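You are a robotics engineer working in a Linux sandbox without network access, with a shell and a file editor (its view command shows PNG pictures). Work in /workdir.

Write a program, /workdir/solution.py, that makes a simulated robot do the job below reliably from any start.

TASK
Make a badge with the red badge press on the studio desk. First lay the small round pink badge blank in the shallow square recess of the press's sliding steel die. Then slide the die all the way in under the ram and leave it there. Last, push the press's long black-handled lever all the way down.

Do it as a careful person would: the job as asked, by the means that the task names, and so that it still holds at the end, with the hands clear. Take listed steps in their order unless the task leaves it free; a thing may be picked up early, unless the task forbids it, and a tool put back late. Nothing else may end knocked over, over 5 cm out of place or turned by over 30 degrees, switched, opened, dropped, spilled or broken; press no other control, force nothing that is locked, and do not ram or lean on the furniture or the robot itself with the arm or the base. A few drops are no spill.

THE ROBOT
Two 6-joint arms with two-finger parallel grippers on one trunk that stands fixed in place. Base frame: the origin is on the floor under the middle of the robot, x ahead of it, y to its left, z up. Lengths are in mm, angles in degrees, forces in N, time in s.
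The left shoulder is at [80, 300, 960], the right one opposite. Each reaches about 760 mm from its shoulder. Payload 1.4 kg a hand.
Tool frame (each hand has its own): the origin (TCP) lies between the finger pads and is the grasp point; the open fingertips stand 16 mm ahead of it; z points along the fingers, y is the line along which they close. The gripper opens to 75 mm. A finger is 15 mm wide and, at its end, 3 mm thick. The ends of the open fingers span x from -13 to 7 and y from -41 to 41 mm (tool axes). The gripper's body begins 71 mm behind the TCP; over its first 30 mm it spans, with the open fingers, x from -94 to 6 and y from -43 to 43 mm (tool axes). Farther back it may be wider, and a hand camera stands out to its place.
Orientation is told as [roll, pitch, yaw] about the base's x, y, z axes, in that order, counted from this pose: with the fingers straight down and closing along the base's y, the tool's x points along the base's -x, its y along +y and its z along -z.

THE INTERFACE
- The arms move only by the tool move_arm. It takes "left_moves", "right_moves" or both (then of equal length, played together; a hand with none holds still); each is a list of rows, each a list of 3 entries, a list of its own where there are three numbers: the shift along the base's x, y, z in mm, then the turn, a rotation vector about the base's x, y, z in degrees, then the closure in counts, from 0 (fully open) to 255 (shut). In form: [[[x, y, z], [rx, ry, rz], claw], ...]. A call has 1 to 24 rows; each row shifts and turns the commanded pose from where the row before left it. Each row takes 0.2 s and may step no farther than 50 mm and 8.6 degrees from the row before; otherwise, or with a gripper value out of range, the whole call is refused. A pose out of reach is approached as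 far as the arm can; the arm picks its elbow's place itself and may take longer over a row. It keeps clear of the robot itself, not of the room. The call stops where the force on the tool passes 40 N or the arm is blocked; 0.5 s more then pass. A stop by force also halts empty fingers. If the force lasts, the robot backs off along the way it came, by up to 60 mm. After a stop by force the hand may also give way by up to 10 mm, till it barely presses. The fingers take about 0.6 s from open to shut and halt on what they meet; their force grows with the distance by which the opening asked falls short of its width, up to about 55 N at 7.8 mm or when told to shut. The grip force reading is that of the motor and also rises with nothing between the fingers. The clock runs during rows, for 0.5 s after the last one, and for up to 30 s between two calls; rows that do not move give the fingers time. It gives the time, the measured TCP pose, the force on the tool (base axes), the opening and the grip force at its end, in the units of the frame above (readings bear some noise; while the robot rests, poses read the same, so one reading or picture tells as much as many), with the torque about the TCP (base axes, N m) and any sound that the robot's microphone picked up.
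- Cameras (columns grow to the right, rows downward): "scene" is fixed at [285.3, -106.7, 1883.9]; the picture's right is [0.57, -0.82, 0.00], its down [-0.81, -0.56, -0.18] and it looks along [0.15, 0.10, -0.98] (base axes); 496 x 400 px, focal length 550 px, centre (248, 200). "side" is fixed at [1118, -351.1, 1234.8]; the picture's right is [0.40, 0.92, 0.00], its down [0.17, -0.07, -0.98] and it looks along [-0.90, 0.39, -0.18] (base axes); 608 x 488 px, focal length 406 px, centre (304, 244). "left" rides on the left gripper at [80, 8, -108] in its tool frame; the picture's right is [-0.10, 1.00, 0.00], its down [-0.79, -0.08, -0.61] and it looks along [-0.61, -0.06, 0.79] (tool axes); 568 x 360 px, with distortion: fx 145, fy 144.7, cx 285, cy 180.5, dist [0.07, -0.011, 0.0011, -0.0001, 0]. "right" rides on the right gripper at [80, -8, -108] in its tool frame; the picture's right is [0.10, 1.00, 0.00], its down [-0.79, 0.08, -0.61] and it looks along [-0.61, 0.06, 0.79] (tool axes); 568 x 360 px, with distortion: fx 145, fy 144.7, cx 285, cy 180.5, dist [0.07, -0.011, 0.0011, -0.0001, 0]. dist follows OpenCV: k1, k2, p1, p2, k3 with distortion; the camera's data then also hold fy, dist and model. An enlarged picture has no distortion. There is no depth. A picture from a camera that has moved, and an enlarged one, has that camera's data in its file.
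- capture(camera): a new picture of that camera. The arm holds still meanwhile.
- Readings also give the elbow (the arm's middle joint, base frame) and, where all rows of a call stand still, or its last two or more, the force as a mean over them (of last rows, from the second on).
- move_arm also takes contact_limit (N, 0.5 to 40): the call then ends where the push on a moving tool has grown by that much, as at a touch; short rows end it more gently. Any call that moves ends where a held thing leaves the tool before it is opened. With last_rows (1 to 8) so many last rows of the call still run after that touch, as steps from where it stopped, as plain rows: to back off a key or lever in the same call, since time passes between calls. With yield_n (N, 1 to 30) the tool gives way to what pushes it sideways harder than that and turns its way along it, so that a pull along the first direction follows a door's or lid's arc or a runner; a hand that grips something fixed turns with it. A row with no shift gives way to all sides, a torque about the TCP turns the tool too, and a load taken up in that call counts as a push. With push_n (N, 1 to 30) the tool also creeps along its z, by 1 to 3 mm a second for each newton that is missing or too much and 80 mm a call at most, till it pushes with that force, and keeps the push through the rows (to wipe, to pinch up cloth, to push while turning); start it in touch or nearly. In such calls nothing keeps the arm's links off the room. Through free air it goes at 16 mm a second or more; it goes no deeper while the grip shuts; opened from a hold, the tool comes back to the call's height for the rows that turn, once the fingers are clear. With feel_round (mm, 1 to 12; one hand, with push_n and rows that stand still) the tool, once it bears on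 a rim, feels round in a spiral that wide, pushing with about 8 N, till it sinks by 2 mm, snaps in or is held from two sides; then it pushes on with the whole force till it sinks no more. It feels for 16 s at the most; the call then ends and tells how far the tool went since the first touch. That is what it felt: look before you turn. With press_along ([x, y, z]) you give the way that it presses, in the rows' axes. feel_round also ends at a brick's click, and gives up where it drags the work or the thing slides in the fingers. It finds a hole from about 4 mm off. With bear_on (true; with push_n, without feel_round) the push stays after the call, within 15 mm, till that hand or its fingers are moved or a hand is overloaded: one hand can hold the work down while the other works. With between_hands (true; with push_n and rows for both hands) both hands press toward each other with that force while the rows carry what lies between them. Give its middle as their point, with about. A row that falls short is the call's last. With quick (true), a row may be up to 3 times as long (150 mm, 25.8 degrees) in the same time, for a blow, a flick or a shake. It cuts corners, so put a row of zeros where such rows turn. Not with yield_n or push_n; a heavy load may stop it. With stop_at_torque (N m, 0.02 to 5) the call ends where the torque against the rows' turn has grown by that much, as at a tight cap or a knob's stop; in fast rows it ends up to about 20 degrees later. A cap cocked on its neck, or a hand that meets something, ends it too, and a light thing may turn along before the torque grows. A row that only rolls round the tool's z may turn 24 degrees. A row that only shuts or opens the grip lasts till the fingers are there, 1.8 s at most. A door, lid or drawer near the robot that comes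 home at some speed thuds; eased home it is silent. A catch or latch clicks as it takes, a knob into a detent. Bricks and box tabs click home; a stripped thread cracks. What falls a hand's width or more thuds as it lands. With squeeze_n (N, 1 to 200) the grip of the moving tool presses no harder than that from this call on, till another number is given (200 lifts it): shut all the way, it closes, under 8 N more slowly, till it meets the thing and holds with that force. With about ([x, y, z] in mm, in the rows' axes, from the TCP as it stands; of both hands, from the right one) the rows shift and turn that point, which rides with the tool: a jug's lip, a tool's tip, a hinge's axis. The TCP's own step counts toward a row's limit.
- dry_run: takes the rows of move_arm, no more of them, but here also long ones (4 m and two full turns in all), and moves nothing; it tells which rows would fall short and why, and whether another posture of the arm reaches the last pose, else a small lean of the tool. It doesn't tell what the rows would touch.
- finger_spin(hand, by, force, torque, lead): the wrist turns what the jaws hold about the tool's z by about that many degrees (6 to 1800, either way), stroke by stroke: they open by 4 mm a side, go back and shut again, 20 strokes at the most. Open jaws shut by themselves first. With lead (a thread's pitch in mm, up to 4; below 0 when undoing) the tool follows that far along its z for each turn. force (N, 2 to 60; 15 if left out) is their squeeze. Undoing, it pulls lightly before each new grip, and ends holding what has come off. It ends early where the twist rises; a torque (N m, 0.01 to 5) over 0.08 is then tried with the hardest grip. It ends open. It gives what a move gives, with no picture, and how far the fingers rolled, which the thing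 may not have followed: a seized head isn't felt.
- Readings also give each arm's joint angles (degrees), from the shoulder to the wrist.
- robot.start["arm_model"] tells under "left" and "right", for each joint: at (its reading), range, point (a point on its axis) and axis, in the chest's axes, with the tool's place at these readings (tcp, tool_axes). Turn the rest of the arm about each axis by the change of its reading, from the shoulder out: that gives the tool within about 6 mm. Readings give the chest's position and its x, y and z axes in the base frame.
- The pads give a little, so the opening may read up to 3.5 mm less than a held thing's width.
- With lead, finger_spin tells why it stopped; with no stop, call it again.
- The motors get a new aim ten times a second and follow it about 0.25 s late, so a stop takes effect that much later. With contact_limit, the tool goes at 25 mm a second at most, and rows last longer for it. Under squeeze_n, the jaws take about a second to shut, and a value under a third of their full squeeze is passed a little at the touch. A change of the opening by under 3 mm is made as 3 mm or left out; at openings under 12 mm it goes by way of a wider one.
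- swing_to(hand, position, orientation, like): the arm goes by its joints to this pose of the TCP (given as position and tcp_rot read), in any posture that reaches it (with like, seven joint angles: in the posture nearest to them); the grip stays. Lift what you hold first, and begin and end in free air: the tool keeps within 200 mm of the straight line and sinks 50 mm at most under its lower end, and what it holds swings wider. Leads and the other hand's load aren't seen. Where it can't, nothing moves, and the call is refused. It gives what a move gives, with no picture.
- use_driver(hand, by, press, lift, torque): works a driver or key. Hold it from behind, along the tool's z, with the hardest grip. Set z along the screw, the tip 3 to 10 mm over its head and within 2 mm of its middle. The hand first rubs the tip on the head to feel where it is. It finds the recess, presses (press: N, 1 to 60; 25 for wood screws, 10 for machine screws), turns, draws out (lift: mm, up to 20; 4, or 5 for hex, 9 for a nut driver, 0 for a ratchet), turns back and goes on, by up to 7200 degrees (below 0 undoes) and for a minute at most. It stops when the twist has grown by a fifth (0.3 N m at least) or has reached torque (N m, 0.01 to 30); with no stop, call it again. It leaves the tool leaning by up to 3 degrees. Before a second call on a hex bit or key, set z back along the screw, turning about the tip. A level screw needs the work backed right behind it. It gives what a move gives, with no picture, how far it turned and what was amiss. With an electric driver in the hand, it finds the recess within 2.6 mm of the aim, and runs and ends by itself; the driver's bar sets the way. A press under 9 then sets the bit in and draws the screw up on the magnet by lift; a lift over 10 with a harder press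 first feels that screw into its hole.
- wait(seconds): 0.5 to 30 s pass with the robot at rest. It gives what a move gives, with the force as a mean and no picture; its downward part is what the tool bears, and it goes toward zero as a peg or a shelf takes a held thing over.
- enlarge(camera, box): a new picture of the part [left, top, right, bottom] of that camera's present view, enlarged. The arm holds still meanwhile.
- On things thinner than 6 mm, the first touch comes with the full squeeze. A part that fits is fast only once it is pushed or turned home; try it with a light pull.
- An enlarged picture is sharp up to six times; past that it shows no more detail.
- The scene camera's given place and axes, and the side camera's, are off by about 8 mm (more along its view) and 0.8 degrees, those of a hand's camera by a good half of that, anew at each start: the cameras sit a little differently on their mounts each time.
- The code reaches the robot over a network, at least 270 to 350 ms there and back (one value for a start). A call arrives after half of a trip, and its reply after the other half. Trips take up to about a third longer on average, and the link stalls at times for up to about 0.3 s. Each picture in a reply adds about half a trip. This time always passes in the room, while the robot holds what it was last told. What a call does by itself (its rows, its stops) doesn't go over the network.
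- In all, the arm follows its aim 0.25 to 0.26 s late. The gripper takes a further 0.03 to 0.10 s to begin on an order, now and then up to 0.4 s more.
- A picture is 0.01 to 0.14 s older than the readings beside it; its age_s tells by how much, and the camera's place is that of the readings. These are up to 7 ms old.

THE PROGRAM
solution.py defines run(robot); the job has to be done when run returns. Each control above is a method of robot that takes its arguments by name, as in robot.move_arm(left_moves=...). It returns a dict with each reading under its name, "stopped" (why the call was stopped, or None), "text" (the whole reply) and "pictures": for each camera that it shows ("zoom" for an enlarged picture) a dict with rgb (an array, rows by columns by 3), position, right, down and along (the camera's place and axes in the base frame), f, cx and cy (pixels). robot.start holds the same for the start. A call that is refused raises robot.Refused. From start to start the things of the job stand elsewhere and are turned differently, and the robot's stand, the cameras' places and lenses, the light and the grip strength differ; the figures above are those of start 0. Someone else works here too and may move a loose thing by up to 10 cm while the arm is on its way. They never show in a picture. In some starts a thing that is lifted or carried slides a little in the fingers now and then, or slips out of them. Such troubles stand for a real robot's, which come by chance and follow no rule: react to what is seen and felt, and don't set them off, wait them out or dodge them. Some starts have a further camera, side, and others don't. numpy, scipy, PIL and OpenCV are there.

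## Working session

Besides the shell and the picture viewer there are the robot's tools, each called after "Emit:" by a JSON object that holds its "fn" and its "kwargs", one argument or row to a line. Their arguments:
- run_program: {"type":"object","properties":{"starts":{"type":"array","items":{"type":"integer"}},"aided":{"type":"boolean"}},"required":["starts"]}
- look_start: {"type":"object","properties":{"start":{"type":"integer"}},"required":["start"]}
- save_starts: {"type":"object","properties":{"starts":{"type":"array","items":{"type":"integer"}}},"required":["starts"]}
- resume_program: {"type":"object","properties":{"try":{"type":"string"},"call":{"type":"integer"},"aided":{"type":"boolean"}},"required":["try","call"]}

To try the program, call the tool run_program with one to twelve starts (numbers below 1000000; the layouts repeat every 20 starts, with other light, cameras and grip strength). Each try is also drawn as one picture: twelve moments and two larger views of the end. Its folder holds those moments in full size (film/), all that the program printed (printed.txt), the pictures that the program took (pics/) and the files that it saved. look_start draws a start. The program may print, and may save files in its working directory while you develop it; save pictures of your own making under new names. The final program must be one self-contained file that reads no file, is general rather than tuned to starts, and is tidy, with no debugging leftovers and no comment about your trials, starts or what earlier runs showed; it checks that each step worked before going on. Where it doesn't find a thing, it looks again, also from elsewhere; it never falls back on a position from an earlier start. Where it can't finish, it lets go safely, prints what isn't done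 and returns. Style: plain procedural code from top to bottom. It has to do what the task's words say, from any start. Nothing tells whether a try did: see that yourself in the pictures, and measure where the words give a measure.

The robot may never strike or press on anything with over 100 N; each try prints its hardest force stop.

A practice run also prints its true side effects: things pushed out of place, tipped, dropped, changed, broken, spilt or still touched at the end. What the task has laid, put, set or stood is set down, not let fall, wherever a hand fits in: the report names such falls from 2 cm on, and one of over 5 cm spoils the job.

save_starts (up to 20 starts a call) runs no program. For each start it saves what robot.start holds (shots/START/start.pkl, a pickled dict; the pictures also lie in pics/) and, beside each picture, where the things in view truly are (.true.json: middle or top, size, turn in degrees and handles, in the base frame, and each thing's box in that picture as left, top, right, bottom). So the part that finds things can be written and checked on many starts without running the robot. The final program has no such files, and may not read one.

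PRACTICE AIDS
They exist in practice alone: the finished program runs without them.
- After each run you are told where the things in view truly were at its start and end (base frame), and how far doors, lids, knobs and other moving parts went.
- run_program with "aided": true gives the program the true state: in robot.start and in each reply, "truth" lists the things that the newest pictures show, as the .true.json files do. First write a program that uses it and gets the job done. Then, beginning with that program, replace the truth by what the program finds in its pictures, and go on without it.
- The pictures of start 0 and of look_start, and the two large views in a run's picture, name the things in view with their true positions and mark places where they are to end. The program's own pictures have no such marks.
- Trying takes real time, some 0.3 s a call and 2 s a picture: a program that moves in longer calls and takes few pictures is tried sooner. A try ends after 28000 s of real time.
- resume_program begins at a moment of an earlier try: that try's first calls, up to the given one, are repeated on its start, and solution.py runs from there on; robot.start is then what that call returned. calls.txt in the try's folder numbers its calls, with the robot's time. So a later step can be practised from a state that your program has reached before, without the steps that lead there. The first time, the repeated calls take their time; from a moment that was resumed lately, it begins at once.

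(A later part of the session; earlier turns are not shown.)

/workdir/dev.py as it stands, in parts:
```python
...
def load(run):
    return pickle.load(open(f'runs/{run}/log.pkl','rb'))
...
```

```bash
cd /workdir && sed -n 300,566p act.py
```

```text
        note('press', 'span', span, 'share', share, 'slide', slide, 'shift', local(frame, place(seen, [-80, 0, 40])) - [-80, 0, 40], 'turn', twist(seen[1] @ frame[1].T))
        if share > (.62 if span else .7) and length(twist(seen[1] @ frame[1].T)) < 14:
            press['frame'] = straighten(arm, seen[1] @ frame[1].T, seen[0]), frame[1]
            press['slide'], press['surveyed'] = slide, True
            return True
    return False


def survey(robot, arm, press):
    """Looks at the press from above its front end, and from elsewhere if need be. Returns whether it was measured."""
    for spot in ([-115, 10, 115], [-150, 40, 130], [-130, -20, 150]):
        point, yaw = place(press['frame'], np.multiply(spot, [1, arm['side'], 1])), die_yaw(arm, press)
        pitch = least_pitch(arm, lambda pitch: with_tip_at(point, leaning(yaw, pitch)), 34.)
        if pitch is not None:
            travel(robot, arm, press, with_tip_at(point, leaning(yaw, pitch)), 70)
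            if look_at_press(robot, arm, press, rough=True):
                return True
    return False


def measure_lens_shift(robot, arm):
    """How far the hand's camera sits off its given place, from the fingertips at two openings; None if unclear."""
    shots = []
    for width in (24, 70):
        command(robot, arm, [arm['aim']] * 2, width)
        picture, eye = hand_picture(robot, arm, place(tool_of(arm), APEX), 42)
        shots.append((picture, eye, tool_of(arm), arm['width']))
    found = [find_tips(shot[0], other[0], *shot[1:]) for shot, other in zip(shots, shots[::-1])]
    note('tips', found[0] is not None, found[1] is not None)
    if any(tips is None for tips in found):
        return None

    def misses(x):
        return np.ravel([pixels(picture, (eye[0] + tool[1] @ x[:3], eye[1] @ turn([0, 0, x[3]])),
                                place(tool, fingertips(width))) - tips
                         for (picture, eye, tool, width), tips in zip(shots, found)])

    fit = least_squares(misses, np.zeros(4))
    note('lens', fit.x, 'res', fit.fun)
    return fit.x[:3] if np.abs(fit.fun).max() < 2.5 and length(fit.x[:3]) < 25 else None


def calibrate_lens(robot, arm, press, blank):
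    """Holds the fingertips over bare desk beside the press, one place after another, until they can be measured."""
    spots = np.array([[u, v * arm['side'], 28] for u in (-240, -205, -170, -135, -100) for v in (125, 160)]
                     + [[-170, -110 * arm['side'], 28]])
    points = place(press['frame'], spots)
    ranks = np.abs(length(points - arm['points'][0]) - 480)
    if blank is not None:
        backdrops = points + 40 * unit(points - arm['points'][0])
        ranks += 1000 * (length(backdrops - place(press['frame'], blank)) < 70)
    for point in points[np.argsort(ranks)]:
        yaw = bearing_to(arm, point)
        pitch = least_pitch(arm, lambda pitch: with_tip_at(point, leaning(yaw, pitch)), 20., FLATTEST)
        if pitch is not None and travel(robot, arm, press, with_tip_at(point, leaning(yaw, pitch)), 70):
            arm['lens shift'] = measure_lens_shift(robot, arm)
            if arm['lens shift'] is not None:
                press['frame'] = shifted(press['frame'], leaning(die_yaw(arm, press), 34.) @ arm['lens shift'])
                return
    raise RuntimeError('the fingertips cannot be made out')


def ring_in(picture, eye, centre, normal, slant):
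    """The middle of the blank's top and its normal, if the picture shows it near this place."""
    fit = fit_ring(picture, eye, centre, normal)
    if fit[2] < .9:
        fit = max(fit, fit_ring(picture, eye, *match_ring(picture, eye, centre, normal, slant)), key=lambda fit: fit[2])
    note('ring', fit[0], np.degrees(fit[1][:2]), 'share', fit[2])
    return fit[:2] if fit[2] > .6 else None


def look_at_blank(robot, arm, centre, normal=UP, slack=12., slant=8.):
    return ring_in(*hand_picture(robot, arm, centre, BLANK_RADIUS + slack), centre, normal, slant)


def at_press(spot):
    """Whether a place in the press's frame is on the base or close to it."""
    return abs(spot[0]) < 175 and abs(spot[1]) < 110


def blank_from_afar(robot, arm, press):
    """Roughly where the blank lies in the press's frame; None if no camera sees it."""
    best, spot = .6, None
    for camera in (arm['hand'], 'scene', 'side') if press['surveyed'] else ('scene', 'side'):
        if camera not in robot.start['pictures']:
            continue
        whole = robot.capture(camera=camera)['pictures'][camera]
        frame = press['frame' if camera == arm['hand'] else 'frame from afar']
        eye = hand_eye(arm) if camera == arm['hand'] else eye_of(whole)
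        for guess in blank_guesses(whole, eye, frame[0][2] + BLANK_HEIGHT):
            picture = enlarged(robot, camera, whole, eye, guess, 45)
            slant = 36. if at_press(local(frame, guess)) else 8.
            centre, _, share = fit_ring(picture, eye, *match_ring(picture, eye, guess, UP, slant), firm=.2)
            note('blank afar', camera, centre, share)
            if share > best:
                origin, ray = local(frame, eye[0]) - BLANK_HEIGHT * UP, unit(centre - eye[0]) @ frame[1]
                far = first_hit(press_parts(press['slide']), origin, ray[None])[0][0]
                best, spot = share, origin + far * ray + BLANK_HEIGHT * UP
            if best > .8:
                return spot
    return spot


# ---------------------------------------------------------------- the blank

def die_yaw(arm, press):
    """The hand's heading at the die, from which its camera looks past the knob."""
    return heading(press['frame'][1][:, 0]) - 21 * arm['side']


def die_pitch(arm, press):
    """The least lean of the fingers with which they reach the die; the blank has to be taken with as much."""
    spot = place(press['frame'], [DIE_U + press['slide'], 0, DIE_TOP])
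    pitch = least_pitch(arm, lambda pitch: with_tip_at(spot, leaning(die_yaw(arm, press), pitch)), 28., FLATTEST - 4)
    return FLATTEST - 2 if pitch is None else pitch


def off_recess(press, centre):
    """How far the middle of the blank's top is from where it belongs, in the press's axes."""
    return local(press['frame'], centre) - [RECESS_U + press['slide'], 0, DIE_TOP - RECESS_DEPTH + BLANK_HEIGHT]


def on_die(press, centre):
    return np.abs(off_recess(press, centre)[:2]).max() < 30


def seated(press, centre, normal):
    """Whether the blank lies flat in the recess; one that hangs on the rim leans by over four degrees."""
    offset, tilt = off_recess(press, centre), np.degrees(length(normal[:2]))
    note('seat', offset, 'tilt', tilt)
    return np.abs(offset[:2]).max() < RECESS_PLAY + 2 and offset[2] < 3 and tilt < 2.2


def room_at_press(press, tool):
    """How far the open fingers and the hand's camera stay from the press."""
    boxes, posts = press_parts(press['slide'])
    spans = [box[:2] for box in boxes] + [((u - r, -r, low), (u + r, r, high)) for u, r, low, high, _ in posts]
    fingers = [[x, side * (OPENING / 2 + y), z] for side in (-1, 1)
               for x, y, z in ((7, 4, 8), (-8, 4, 16), (7, 7, -5), (-25, 7, -5), (7, 15, -40), (7, 25, -75), (-94, 25, -75))]
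    spots = local(press['frame'], place(tool, fingers + [[100, y, z] for y in (-25, 25) for z in (-90, -125)]))
    return min(np.maximum(low - spots, spots - high).max(1).min() for low, high in spans)


def room_at_clutter(press, tool):
    """How far the hand, seen from above, stays from the things round the press."""
    hand = local(press['frame'], place(tool, np.vstack(hand_hulls(OPENING) + [[100, 0, -110]])))[:, :2]
    hull = cv2.convexHull(np.float32(hand))
    near = press['clutter'][length(press['clutter'] - hand.mean(0)) < 160]
    return min((-cv2.pointPolygonTest(hull, tuple(point), True) for point in near), default=100.)


def grasp_turn(arm, press, centre, normal=UP):
    """Heading and pitch at which the arm reaches the blank with ease, clear of what stands near; None if none does."""
    lowest, straight = die_pitch(arm, press), bearing_to(arm, centre)
    choices = []
    for yaw in [die_yaw(arm, press)] if on_die(press, centre) else straight + np.arange(-50, 51, 10):
        for pitch in np.arange(lowest, FLATTEST + .1, 2.):
            tool = with_tip_at(centre - BLANK_HEIGHT * normal, tilt_to(normal) @ leaning(yaw, pitch))
            merit = (3 * min(room_at_press(press, tool), 4) + min(room_at_clutter(press, tool), 20)
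                     - abs(yaw - straight) / 10 - pitch / 4 - 2 * max(pitch + 4 - FLATTEST, 0)
                     - 12 * sum(abs(yaw - failed) < 15 for failed in arm['failed yaws']))
            choices += [(merit + 2 * margin, yaw, pitch, margin, tool) for margin in (8., 6., 4.)]
    for _, yaw, pitch, margin, tool in sorted(choices, key=lambda choice: -choice[0]):
        if joint_angles(arm, tool, margin) is not None:
            note('turn', yaw - straight, 'pitch', pitch, 'margin', margin, 'room', room_at_press(press, tool), room_at_clutter(press, tool))
            return yaw, pitch
    return None


def look_from_above(robot, arm, press, spot):
    """Takes the hand over a place in the press's frame and looks for the blank there."""
    near, centre = at_press(spot), place(press['frame'], spot)
    if near:
        yaw, pitch = die_yaw(arm, press), die_pitch(arm, press)
    else:
        yaw, pitch = grasp_turn(arm, press, centre) or (bearing_to(arm, centre), 60.)
    point = place(press['frame'], [spot[0], spot[1], 82 if near else 45]) - 15 * turn([0, 0, yaw])[:, 0]
    travel(robot, arm, press, with_tip_at(point, leaning(yaw, pitch)), OPENING)
    if near:
        look_at_press(robot, arm, press, rough=True)
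    return look_at_blank(robot, arm, place(press['frame'], spot), slack=35., slant=36. if near else 8.)


def find_blank(robot, arm, press):
    """The blank's middle and normal as seen from close by; the arm steps aside if it hides the blank."""
    for aside in (None, None, (270, 340), None, (300, 150), (270, 340)):
        if aside is not None:
            point = np.array([aside[0], aside[1] * arm['side'], press['frame'][0][2] + 155])
            travel(robot, arm, press, (point, leaning(bearing_to(arm, point), 20.)), 70)
            press.update(find_press(robot, [arm]))
        spot = blank_from_afar(robot, arm, press)
        if press['surveyed'] or survey(robot, arm, press):
            if arm['lens shift'] is None:
                calibrate_lens(robot, arm, press, spot)
            seen = None if spot is None else look_from_above(robot, arm, press, spot)
            if seen is not None:
                return seen
    raise RuntimeError('the blank was not found')


def held_blank(robot, arm, press, grip):
    """The blank's middle and normal in tool axes, if it is still between the fingers."""
    if arm['width'] < 30:
        return None
    picture, eye = hand_picture(robot, arm, place(tool_of(arm), grip[0]), BLANK_RADIUS + 8)
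    knob = [circle([KNOB_U + press['slide'], 0, z], UP, 10.5, np.arange(12) * np.pi / 6) for z in (DIE_TOP, KNOB_TOP + 1)]
    cover(picture, eye, [place(press['frame'], np.vstack(knob))], 1)
    tool = tool_of(arm)
    seen = ring_in(picture, eye, place(tool, grip[0]), tool[1] @ grip[1], 16.)
    if seen is None or length(local(tool, seen[0]) - TIP) > 15:
        return None
    note('held', local(tool, seen[0]) - TIP, np.degrees(seen[1][:2]), arm['width'])
    return local(tool, seen[0]), tool[1].T @ seen[1]


def straddle(robot, arm, press, centre, normal):
    """Brings the open fingertips down on both sides of the blank, level with its underside.

    Returns where the blank then is in tool axes; None if it has gone or the hand does not get there."""
    askew = length(normal[:2]) > .12
    upright = normal if askew else UP
    yaw, pitch = grasp_turn(arm, press, centre, upright) or grasp_turn(arm, press, centre)
    axes, rotation = tilt_to(upright) @ turn([0, 0, yaw]), tilt_to(upright) @ leaning(yaw, pitch)
    reach = axes @ [2.5 / np.tan(np.radians(2 * pitch)), 0, BLANK_HEIGHT]
    move(robot, arm, [with_tip_at(centre - reach + 24 * upright, rotation)], OPENING, 15., within=8.)
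    aim = aim_for(arm, with_tip_at(centre - reach + 7 * upright, rotation))
    for attempt in range(9):
        if not land(robot, arm, aim):
            break
        seen = look_at_blank(robot, arm, centre, normal)
        if seen is None or length(seen[0] - centre) > 20:
            return None
        centre, normal = seen
        if attempt == 0:
            trail = arm['aim'][0] - arm['read'][0]
            if not askew and not on_die(press, centre) and length(normal[:2]) < .06:
                centre, normal = straighten(arm, tilt_to(normal), centre), UP
        error = (place(tool_of(arm), TIP) - (centre - reach)) @ axes
        slope = np.degrees(tool_of(arm)[1][:, 1] @ upright)
        note('grasp error', error, 'slope', slope, 'trail', arm['aim'][0] - arm['read'][0] - trail, 'elbow', arm['posture'][2])
        if max(abs(error[0]) / 1.6, abs(error[1]) / 3.5, error[2] / .95, abs(slope) / 1.3) < 1 + attempt / 7:
            return local(tool_of(arm), centre), tool_of(arm)[1].T @ upright
        if attempt > 2 and error[2] > 7:
            break
        goal = centre - reach + 6 * (abs(error[1]) > 7 and attempt < 3) * upright
        strain = arm['aim'][0] - arm['read'][0] - trail
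        shift = goal - place(tool_of(arm), TIP) + np.clip(strain, -4, 4) - strain
        aim = nudged(arm, shift, -slope) if attempt else aim_for(arm, with_tip_at(goal, rotation))
    arm['failed yaws'].append(yaw)
    return None


def hemmed_in(press, centre):
    """Whether the blank lies so close to a side of the base or of the die that a finger has no room."""
    u, v, _ = local(press['frame'], centre)
    return abs(u) < 155 and 44 < abs(v) < 110


def work_clear(robot, arm, press, centre, normal):
    """Works the blank toward the open desk with the fingertips, which press lightly down. Returns where it goes.

    A blank that lies flat is raked by its far rim; one that leans on the press is pushed off by its raised edge."""
    spot = local(press['frame'], centre)
    side = np.sign(spot[1])
    if length(normal[:2]) < .12:
        way = np.array([-60, side * np.clip(135 - abs(spot[1]), 0, 40), 0])
        start, end, gap = spot + [26, 2 * side, 0], spot + way + [20, 0, -BLANK_HEIGHT], 20
```

```bash
cd /workdir && sed -n 1,130p see.py; cat build.sh; cat mk_res.py; cat x_end.py
```

```text
"""Makes a badge: lays the blank in the die's recess, slides the die under the ram, pushes the lever down.

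Lengths are in mm, angles in degrees, forces in N. A pose or frame is a pair (position, rotation matrix).
The press frame has its origin under the middle of the base, u along the slide, v to the left and z up.
"""
import cv2
import numpy as np
from scipy.optimize import least_squares
from scipy.spatial.transform import Rotation

UP = np.array([0., 0., 1.])
DOWNWARD = np.diag([-1., 1., -1.])

# The things of the job.
BLANK_RADIUS, BLANK_HEIGHT, RING_RADIUS = 19.5, 4., 15.72
DIE_U, DIE_TOP, DIE_TRAVEL = -80.15, 39.95, 115.
RECESS_U, RECESS_DEPTH, RECESS_PLAY = -79.9, 3., 1.1
KNOB_U, KNOB_TOP = -135.15, 61.9
PIVOT_U, PIVOT_Z, LEVER_LENGTH = 102., 190., 231.
LEVER_UP, LEVER_DOWN = 55., 3.8  # the lever's rise at rest, and with the ram on the blank
FULL_PUSH = 42.  # on the lever's handle, for the ram to crimp the blank
RED, STEEL, BLACK, WOOD, NOTHING = range(5)

# In tool axes: the corner on which a forward-leaning fingertip touches down, and its end as the hand's camera sees it.
TIP, APEX = np.array([7., 0., 16.]), np.array([5., 0., 15.1])
# In tool axes: where the wrist bends.
WRIST = np.array([-44., 0., -240.])
# The joints' stiffness in N mm/rad, from the shoulder to the wrist.
STIFFNESS = np.array([80e3, 80e3, 80e3, 10e3, 10e3, 10e3])
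# The most that a push may bend a joint, and hold the tool back from its command, before the arm counts as blocked.
MOST_GIVE, MOST_LAG = 8.3, 120.
# The elbow's angle when the arm is stretched.
STRETCHED = 14.
# A turn of the joints that takes the hand a little up, and is wider than the play that their friction leaves.
DETOUR = np.array([1., -3.5, 2.5, -2., 0., 0.])
# The fingers' opening round the blank, their flattest lean at the desk, and how deep they take the lever's handle.
OPENING, FLATTEST, GRIP_DEPTH = 54., 50., 12.


# ---------------------------------------------------------------- geometry

def turn(vector):
    return Rotation.from_rotvec(np.asarray(vector, float), degrees=True).as_matrix()


def twist(rotation):
    return Rotation.from_matrix(rotation).as_rotvec(degrees=True)


def length(vector):
    return np.linalg.norm(vector, axis=-1)


def unit(vector):
    return vector / np.maximum(length(vector), 1e-9)[..., None]


def heading(vector):
    return np.degrees(np.arctan2(vector[1], vector[0]))


def tilt_to(normal):
    """The shortest rotation that takes the vertical to this normal."""
    axis = np.cross(UP, normal)
    return turn(axis / max(length(axis), 1e-15) * np.degrees(np.arctan2(length(axis), normal[2])))


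def place(frame, points):
    return frame[0] + np.asarray(points, float) @ frame[1].T


def local(frame, points):
    return (np.asarray(points, float) - frame[0]) @ frame[1]


def circle(centre, normal, radius, angles):
    flat = np.c_[np.cos(angles), np.sin(angles), 0 * angles]
    return centre + np.multiply.outer(radius, flat @ tilt_to(normal).T)


# ---------------------------------------------------------------- pictures

def eye_of(picture):
    """The camera's pose; its axes are the picture's right, down and along."""
    u, _, vt = np.linalg.svd(np.array([picture['right'], picture['down'], picture['along']]).T)
    return np.array(picture['position'], float), u @ vt


def pixels(picture, eye, points):
    seen = local(eye, points)
    xy = seen[..., :2] / np.maximum(seen[..., 2:], 1e-3)
    if 'dist' in picture:
        r2 = np.minimum((xy ** 2).sum(-1, keepdims=True), 6.)
        xy = xy * (1 + picture['dist'][0] * r2 + picture['dist'][1] * r2 ** 2)
    return xy * [picture['f'], picture.get('fy', picture['f'])] + [picture['cx'] - .5, picture['cy'] - .5]


def ray_of(picture, eye, pixel):
    """The line of sight through a pixel of a picture that has no distortion."""
    xy = (np.asarray(pixel) + .5 - [picture['cx'], picture['cy']]) / picture['f']
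    return unit(eye[1] @ np.r_[xy, 1.])


def inside(picture, px, margin=2):
    rows, columns = picture['rgb'].shape[:2]
    return ((px > margin) & (px < np.array([columns, rows]) - 1 - margin)).all(-1)


def sample(image, px):
    grid = px.reshape(len(px), -1, 2).astype(np.float32)
    values = cv2.remap(image, grid[..., 0], grid[..., 1], cv2.INTER_LINEAR, borderMode=cv2.BORDER_REPLICATE)
    return values.reshape(px.shape[:-1])


def channels(picture):
    """Redness, in which the desk is neutral, and brightness."""
    rgb = picture['rgb'].astype(np.float32)
    return rgb @ np.float32([1, -2, 1]), rgb.mean(2)


def pinkness(rgb):
    logs = np.log(rgb.astype(np.float32) + 5)
    red, blue = logs[..., 0] - logs[..., 1], logs[..., 2] - logs[..., 1]
    return np.clip(np.minimum(np.minimum(red - .15, .95 - red), blue + .48) / .16, 0, 1)


def top_view(picture, eye, image, height, corner, size, step):
    """The image laid out on a level plane; columns run along x and rows along y."""
    x, y = np.meshgrid(corner[0] + step * np.arange(size[0]), corner[1] + step * np.arange(size[1]))
    points = np.stack([x, y, np.full(x.shape, height)], -1)
#!/bin/sh
# dev: build.sh [extra.py]   final: build.sh final
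cd /workdir
if [ "$1" = final ]; then cat see.py act.py | grep -v '^ *note(' > solution.py; else cat see.py act.py $1 devwrap.py > solution.py; fi
python3 -m py_compile solution.py
"""mk_res.py RUN extra.py : solution.py that goes on from the state saved before the lever step"""
import pickle,sys,base64,subprocess,numpy as np
run,extra=sys.argv[1:3]
call,arm,press=pickle.load(open(f'runs/{run}/state.pkl','rb'))[:3]
from scipy.spatial.transform import Rotation as R
L=pickle.load(open(f'runs/{run}/log.pkl','rb')); r=L[0][2]
p,q=np.array(r['left_position']),R.from_euler('xyz',r['left_tcp_rot'],degrees=True).as_matrix()@np.diag([-1.,1,-1])
for n,k,r in L[:call+1]:
    if n=='move_arm':
        for d,w,c in k.get('left_moves',[]): p,q=p+d,R.from_rotvec(w,degrees=True).as_matrix()@q
arm['aim']=p,q
arm['lens']=dict(arm['lens']); shape=arm['lens']['rgb'].shape; arm['lens']['rgb']=None
def plain(x):
    if isinstance(x,np.ndarray): return ('nd',x.tolist())
    if isinstance(x,dict): return {k:plain(v) for k,v in x.items()}
    if isinstance(x,tuple): return ('tu',[plain(v) for v in x])
    if isinstance(x,list): return [plain(v) for v in x]
    if isinstance(x,np.generic): return x.item()
    return x
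press['clutter']=press['clutter'][:5]
open('_res.py','w').write(open(extra).read()+f'''

def _back(x):
    if isinstance(x, tuple): return np.array(x[1]) if x[0] == 'nd' else tuple(map(_back, x[1]))
    if isinstance(x, dict): return {{k: _back(v) for k, v in x.items()}}
    return x
def run(robot):
    arm, press = _back({plain(arm)!r}), _back({plain(press)!r})
    arm['lens']['rgb'] = np.zeros({shape}, np.uint8)
    push_lever(robot, arm, press)
''')
subprocess.run(['./build.sh','_res.py']); print('resume',run,'at call',call)


_push_lever = push_lever
def push_lever(robot, arm, press):
    pickle.dump((len(_LOG) - 1, arm, press), open('state.pkl', 'wb'))
    _push_lever(robot, arm, press)
```

```bash
cd /workdir && cat t44.py; cat lg.sh; cat t40.py; ls runs/058_start300; python3 t44.py 058_start300 95 112; python3 t44.py 058_start311 92 106
```

```text
import pickle,sys,numpy as np
L=pickle.load(open(f'runs/{sys.argv[1]}/log.pkl','rb'))
for i in range(int(sys.argv[2]),int(sys.argv[3])):
    n,k,r=L[i]
    if 'clock' not in r: continue
    t={t['name']:t for t in r.get('truth') or []}
    print(i,n[:4],len(k.get('left_moves',[])),r['clock'],t.get('badge press lever',{}).get('now'),t.get('badge press ram',{}).get('now'),t.get('badge blank',{}).get('centre'),t.get('badge blank',{}).get('tilt'),r['left_contact_force'],[l for l in r['text'].split('\n') if not l.startswith(('left','right','chest','clock'))])
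#!/bin/sh
# compact log view: lg.sh run [from] [to]   (T=1 keeps the truth lines, S=1 the stations)
pat=" ring \| held \| P0 "; [ -z "$T" ] && pat="$pat\| truth "; [ -z "$S" ] && pat="$pat\| station "; [ -n "$A" ] && pat="NOTHING"
sed 's/\[[4-6][0-9][0-9].0, -*[0-9]*.0, 840.0\]//; s/left hand out of reach, approached as far as the arm can/OOR/; s/; the commanded pose is now the measured one//; s/\.0,/,/g; s/ press span / P/; s/ share//; s/\(\.[0-9]\)[0-9]\([] ]\)/\1\2/g' runs/$1/out.txt | grep -v "$pat" | awk -v a=${2:-0} -v b=${3:-9999} '{n=substr($1,2)+0; if(n>=a && n<=b) print}' | cut -c1-130
import pickle,glob,sys,numpy as np
for d in sorted(sum([glob.glob(f'runs/{a}*') for a in sys.argv[1:]],[])):
    try: L=pickle.load(open(d+'/log.pkl','rb'))
    except Exception: continue
    rows=[]
    for n,k,r in L:
        t={t['name']:t for t in r.get('truth') or []}
        if 'clock' in r and 'badge press lever' in t and 'badge press ram' in t:
            rows.append((r['clock'],t['badge press lever']['now'],t['badge press ram']['now'],t['badge press die']['now'],t['badge blank']['centre'],r['left_contact_force'],t['badge blank']['yaw'], t['badge press ram']['centre']))
    low=[x for x in rows if x[1]>50]
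    if not low: continue
    back=[x for x in rows if x[0]>low[-1][0] and x[1]<1]
    print(d[5:],'lever',max(x[1] for x in low),'ram',max(x[2] for x in low),'die',set(x[3] for x in low),'z',set(x[4][2] for x in low),'t %.0f'%(low[-1][0]-low[0][0]),'Fz',low[-1][5][2],'after %.0f'%(rows[-1][0]-back[0][0] if back else -1),'SWAP' if rows[-1][4][2]<0 else '')
calls.txt
film
film.png
log.pkl
out.txt
pics
printed.txt
solution.py
state.pkl
95 move 1 143.8 -0.0 0.0 [584.0, -160.0, 784.0] 0 [-7.4, 4.2, -3.3] []
96 move 1 148.2 -0.0 0.0 [584.0, -160.0, 784.0] 0 [-3.2, 0.7, -0.5] []
97 move 2 149.5 4.6 2.4 [584.0, -160.0, 784.0] 0 [2.9, -1.8, 0.7] []
98 move 2 150.9 10.9 5.8 [584.0, -160.0, 784.0] 0 [10.1, -5.6, 5.8] []
99 move 2 152.2 17.4 9.2 [584.0, -160.0, 784.0] 0 [8.2, -4.1, 5.5] []
100 move 2 153.9 21.7 11.4 [584.0, -160.0, 784.0] 0 [4.9, -2.5, 4.4] []
101 move 2 155.2 26.9 14.2 [584.0, -160.0, 784.0] 0 [8.6, -4.3, 5.9] []
102 move 2 156.5 32.2 17.0 [584.0, -160.0, 784.0] 0 [3.4, -0.5, 5.0] []
103 move 2 157.9 37.1 19.6 [584.0, -160.0, 784.0] 0 [-3.1, 0.9, 1.3] []
104 move 2 159.3 41.9 22.1 [584.0, -160.0, 784.0] 0 [-7.4, 4.1, 2.7] []
105 move 2 160.6 48.1 25.4 [584.0, -160.0, 784.0] 0 [-4.3, 2.9, 2.6] []
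106 move 4 162.4 50.2 26.4 [584.0, -160.0, 784.0] 0 [-2.1, 3.3, 4.6] []
107 move 5 164.9 51.2 27.0 [584.0, -160.0, 784.0] 0 [2.0, 1.3, 9.3] []
108 move 4 166.5 51.2 27.0 [584.0, -160.0, 784.0] 0 [1.5, 1.9, 13.2] []
109 move 4 168.8 51.2 27.0 [584.0, -160.0, 784.0] 0 [-0.8, 3.6, 13.0] []
110 move 5 171.2 51.2 27.0 [584.0, -160.0, 784.0] 0 [0.1, 2.1, 11.7] []
111 move 24 176.9 11.0 5.8 [581.0, -157.0, 784.0] 0 [0.8, -4.1, -0.8] []
92 move 1 149.7 -0.0 0.0 [654.0, -160.0, 784.0] 0 [-4.0, 2.6, -0.3] []
93 move 2 151.1 3.1 1.6 [654.0, -160.0, 784.0] 0 [13.5, -7.4, 4.6] []
94 move 2 152.5 8.6 4.5 [654.0, -160.0, 784.0] 0 [6.7, -3.4, 3.5] []
95 move 2 153.8 15.4 8.1 [654.0, -160.0, 784.0] 0 [10.3, -4.8, 5.7] []
96 move 2 155.1 21.9 11.5 [654.0, -160.0, 784.0] 0 [5.6, -2.8, 4.1] []
97 move 2 156.5 25.9 13.6 [654.0, -160.0, 784.0] 0 [6.5, -3.1, 6.9] []
98 move 2 158.0 32.3 17.0 [654.0, -160.0, 784.0] 0 [-2.2, -0.1, 3.9] []
99 move 2 159.3 37.7 19.9 [654.0, -160.0, 784.0] 0 [-2.6, 2.5, 3.4] []
100 move 2 160.6 42.3 22.3 [654.0, -160.0, 784.0] 0 [3.3, 0.1, 6.1] []
101 move 2 162.4 46.3 24.4 [654.0, -160.0, 784.0] 0 [-8.3, 5.1, 4.5] []
102 move 4 164.1 49.3 26.0 [654.0, -160.0, 784.0] 0 [-3.5, 4.6, 6.9] []
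103 move 5 166.6 51.1 26.9 [654.0, -160.0, 784.0] 0 [-3.4, 4.1, 7.2] []
104 move 5 168.5 51.2 27.0 [654.0, -160.0, 784.0] 0 [0.9, 1.4, 10.0] []
105 move 24 174.2 15.2 8.0 [654.0, -160.0, 784.0] 0 [-0.9, -2.1, -2.8] []
```

```bash
cd /workdir && cat > t50.py <<'E'
import pickle,sys,numpy as np
L=pickle.load(open(f'runs/{sys.argv[1]}/log.pkl','rb'))
for i in range(int(sys.argv[2]),min(int(sys.argv[3]),len(L))):
    n,k,r=L[i]
    if not isinstance(r,dict) or 'clock' not in r: continue
    t={t['name']:t for t in r.get('truth') or []}
    c=t.get('badge press',{}).get('centre')
    print(i,n[:4],len(k.get('left_moves') or k.get('right_moves') or []),'lev',t.get('badge press lever',{}).get('now'),t.get('badge blank',{}).get('centre'),*[f"{h[0]}: F{r[h+'_contact_force']} w{r[h+'_gripper_width']} g{r[h+'_grasp_force']} z{r[h+'_position'][2]}" for h in('left','right')],(r['stopped'] or '')[:40])
E
python3 t50.py 058_start300 96 112; python3 t50.py 058_start311 100 106; python3 t50.py 058_start322 100 108;  python3 t50.py 058_start322 123 133
```

```text
96 move 1 lev -0.0 [584.0, -160.0, 784.0] l: F[-3.2, 0.7, -0.5] w21.9 g12.5 z1115.1 r: F[-4.0, -1.8, 0.8] w23.9 g10.3 z1123.3 
97 move 2 lev 4.6 [584.0, -160.0, 784.0] l: F[2.9, -1.8, 0.7] w21.7 g11.7 z1102.0 r: F[-0.3, -3.7, 4.7] w23.9 g9.5 z1110.4 
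98 move 2 lev 10.9 [584.0, -160.0, 784.0] l: F[10.1, -5.6, 5.8] w21.5 g10.7 z1083.2 r: F[-1.6, -3.6, 2.2] w23.9 g9.8 z1091.3 
99 move 2 lev 17.4 [584.0, -160.0, 784.0] l: F[8.2, -4.1, 5.5] w21.3 g9.0 z1061.1 r: F[6.1, -1.5, 6.9] w23.8 g9.0 z1070.0 
100 move 2 lev 21.7 [584.0, -160.0, 784.0] l: F[4.9, -2.5, 4.4] w21.1 g15.8 z1044.9 r: F[2.3, -2.7, 6.9] w23.6 g15.2 z1054.5 
101 move 2 lev 26.9 [584.0, -160.0, 784.0] l: F[8.6, -4.3, 5.9] w20.7 g14.9 z1025.0 r: F[2.3, -2.2, 7.4] w23.6 g15.8 z1036.4 
102 move 2 lev 32.2 [584.0, -160.0, 784.0] l: F[3.4, -0.5, 5.0] w20.5 g13.7 z1003.5 r: F[0.3, -2.8, 7.2] w23.6 g15.3 z1015.7 
103 move 2 lev 37.1 [584.0, -160.0, 784.0] l: F[-3.1, 0.9, 1.3] w20.3 g11.8 z983.1 r: F[-6.2, -6.1, 3.8] w23.4 g15.2 z995.4 
104 move 2 lev 41.9 [584.0, -160.0, 784.0] l: F[-7.4, 4.1, 2.7] w20.1 g11.2 z962.0 r: F[-2.5, -4.9, 7.9] w23.4 g14.1 z975.3 
105 move 2 lev 48.1 [584.0, -160.0, 784.0] l: F[-4.3, 2.9, 2.6] w19.9 g9.5 z935.2 r: F[0.4, -3.4, 8.4] w23.2 g13.2 z949.9 
106 move 4 lev 50.2 [584.0, -160.0, 784.0] l: F[-2.1, 3.3, 4.6] w19.9 g9.4 z926.2 r: F[-1.7, -4.2, 6.2] w23.0 g12.6 z941.2 
107 move 5 lev 51.2 [584.0, -160.0, 784.0] l: F[2.0, 1.3, 9.3] w19.6 g15.3 z920.3 r: F[-0.8, -6.2, 10.8] w23.0 g12.3 z935.7 
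108 move 4 lev 51.2 [584.0, -160.0, 784.0] l: F[1.5, 1.9, 13.2] w19.6 g15.1 z919.1 r: F[-2.5, -6.8, 11.9] w23.0 g12.1 z932.6 
109 move 4 lev 51.2 [584.0, -160.0, 784.0] l: F[-0.8, 3.6, 13.0] w19.4 g13.9 z916.9 r: F[-0.7, -4.0, 9.9] w21.3 g11.4 z917.6 
110 move 5 lev 51.2 [584.0, -160.0, 784.0] l: F[0.1, 2.1, 11.7] w18.4 g9.1 z910.6 r: F[-1.1, -2.0, 11.7] w18.8 g15.3 z901.8 
111 move 24 lev 11.0 [581.0, -157.0, 784.0] l: F[0.8, -4.1, -0.8] w18.6 g18.3 z1074.6 r: F[-7.0, -2.0, -17.9] w19.2 g17.3 z1048.6 
100 move 2 lev 42.3 [654.0, -160.0, 784.0] l: F[3.3, 0.1, 6.1] w21.0 g9.4 z966.3 r: F[4.4, -2.4, 6.0] w23.3 g11.4 z971.2 
101 move 2 lev 46.3 [654.0, -160.0, 784.0] l: F[-8.3, 5.1, 4.5] w20.8 g14.6 z947.1 r: F[-1.2, -2.0, 5.7] w23.1 g10.4 z952.9 
102 move 4 lev 49.3 [654.0, -160.0, 784.0] l: F[-3.5, 4.6, 6.9] w20.6 g13.5 z933.6 r: F[-0.8, -2.0, 4.9] w23.1 g9.8 z940.5 
103 move 5 lev 51.1 [654.0, -160.0, 784.0] l: F[-3.4, 4.1, 7.2] w19.7 g9.4 z922.0 r: F[-3.2, -3.6, 4.3] w22.7 g13.3 z928.1 
104 move 5 lev 51.2 [654.0, -160.0, 784.0] l: F[0.9, 1.4, 10.0] w18.7 g11.7 z914.7 r: F[2.5, -2.3, 10.2] w22.3 g11.9 z921.8 
105 move 24 lev 15.2 [654.0, -160.0, 784.0] l: F[-0.9, -2.1, -2.8] w19.9 g17.0 z1071.5 r: F[1.4, 2.5, -4.4] w21.8 g9.4 z1052.7 
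100 move 1 lev -0.0 [476.0, 300.0, 784.0] l: F[1.0, -0.6, 1.6] w70.3 g0.1 z1099.2 r: F[0.5, 1.4, -1.4] w70.3 g0.1 z975.8 
102 move 9 lev -0.0 [476.0, 300.0, 784.0] l: F[1.4, 0.0, 1.5] w70.3 g0.0 z1099.0 r: F[-1.7, -1.1, 1.2] w70.3 g0.2 z1142.2 
103 move 1 lev -0.0 [476.0, 300.0, 784.0] l: F[2.0, -0.7, 2.1] w70.3 g0.2 z1098.9 r: F[3.4, 3.9, 3.4] w70.3 g0.0 z1119.3 
104 move 7 lev -0.0 [476.0, 300.0, 784.0] l: F[0.7, -0.1, 1.6] w70.3 g0.0 z1098.8 r: F[-8.3, -11.2, -4.4] w70.3 g0.0 z1124.9 
105 move 1 lev -0.0 [476.0, 300.0, 784.0] l: F[1.3, -0.3, 1.9] w70.3 g0.0 z1098.9 r: F[-5.5, -8.0, -3.4] w70.3 g0.1 z1124.2 
106 move 1 lev -0.0 [476.0, 300.0, 784.0] l: F[2.2, -0.2, 1.8] w70.3 g0.0 z1098.7 r: F[-4.9, -6.2, -0.4] w28.8 g13.2 z1124.5 
107 move 1 lev -0.0 [476.0, 300.0, 784.0] l: F[1.5, -0.4, 1.9] w70.3 g0.0 z1098.6 r: F[-1.2, -2.1, -1.6] w50.2 g0.0 z1125.3 
123 move 1 lev 41.2 [475.0, 300.0, 784.0] l: F[-1.4, 1.7, 9.0] w21.2 g9.5 z979.0 r: F[-2.6, -3.9, -1.1] w50.2 g0.1 z972.8 
124 move 1 lev 45.3 [475.0, 300.0, 784.0] l: F[-2.2, 4.0, 9.5] w20.2 g11.0 z958.1 r: F[-2.8, -3.6, -2.1] w50.2 g0.0 z972.7 
125 move 4 lev 46.4 [475.0, 300.0, 784.0] l: F[-0.8, 1.5, 9.8] w20.2 g11.5 z952.7 r: F[-2.1, -4.0, -1.5] w50.2 g0.1 z972.7 
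126 move 3 lev 47.2 [475.0, 300.0, 784.0] l: F[1.9, 2.0, 9.7] w20.2 g11.1 z948.8 r: F[-1.9, -3.2, -1.0] w50.2 g0.0 z972.7 
127 move 4 lev 48.9 [475.0, 300.0, 784.0] l: F[2.0, 1.2, 10.6] w20.2 g10.7 z941.0 r: F[-1.3, -3.6, -1.2] w50.2 g0.1 z972.7 
128 move 4 lev 50.8 [475.0, 300.0, 784.0] l: F[3.4, 2.0, 11.5] w19.9 g10.6 z932.7 r: F[-3.0, -4.2, -0.9] w50.2 g0.0 z972.7 
129 move 4 lev 51.0 [475.0, 300.0, 784.0] l: F[3.6, 0.0, 13.5] w19.7 g8.8 z927.2 r: F[-1.9, -4.1, -0.8] w50.2 g0.1 z972.7 
130 move 3 lev 51.1 [475.0, 300.0, 784.0] l: F[1.0, 2.3, 16.1] w19.5 g14.5 z925.1 r: F[-1.9, -3.1, -1.7] w50.2 g0.1 z972.7 
131 move 3 lev 51.1 [475.0, 300.0, 784.0] l: F[-0.4, 1.0, 17.5] w19.3 g13.9 z924.3 r: F[-1.7, -2.6, -1.0] w50.2 g0.0 z972.7 
132 move 24 lev 11.1 [475.0, 300.0, 784.0] l: F[5.8, 0.6, 0.5] w20.2 g17.8 z1093.0 r: F[-2.7, -3.1, -0.8] w50.2 g0.1 z972.6 
```

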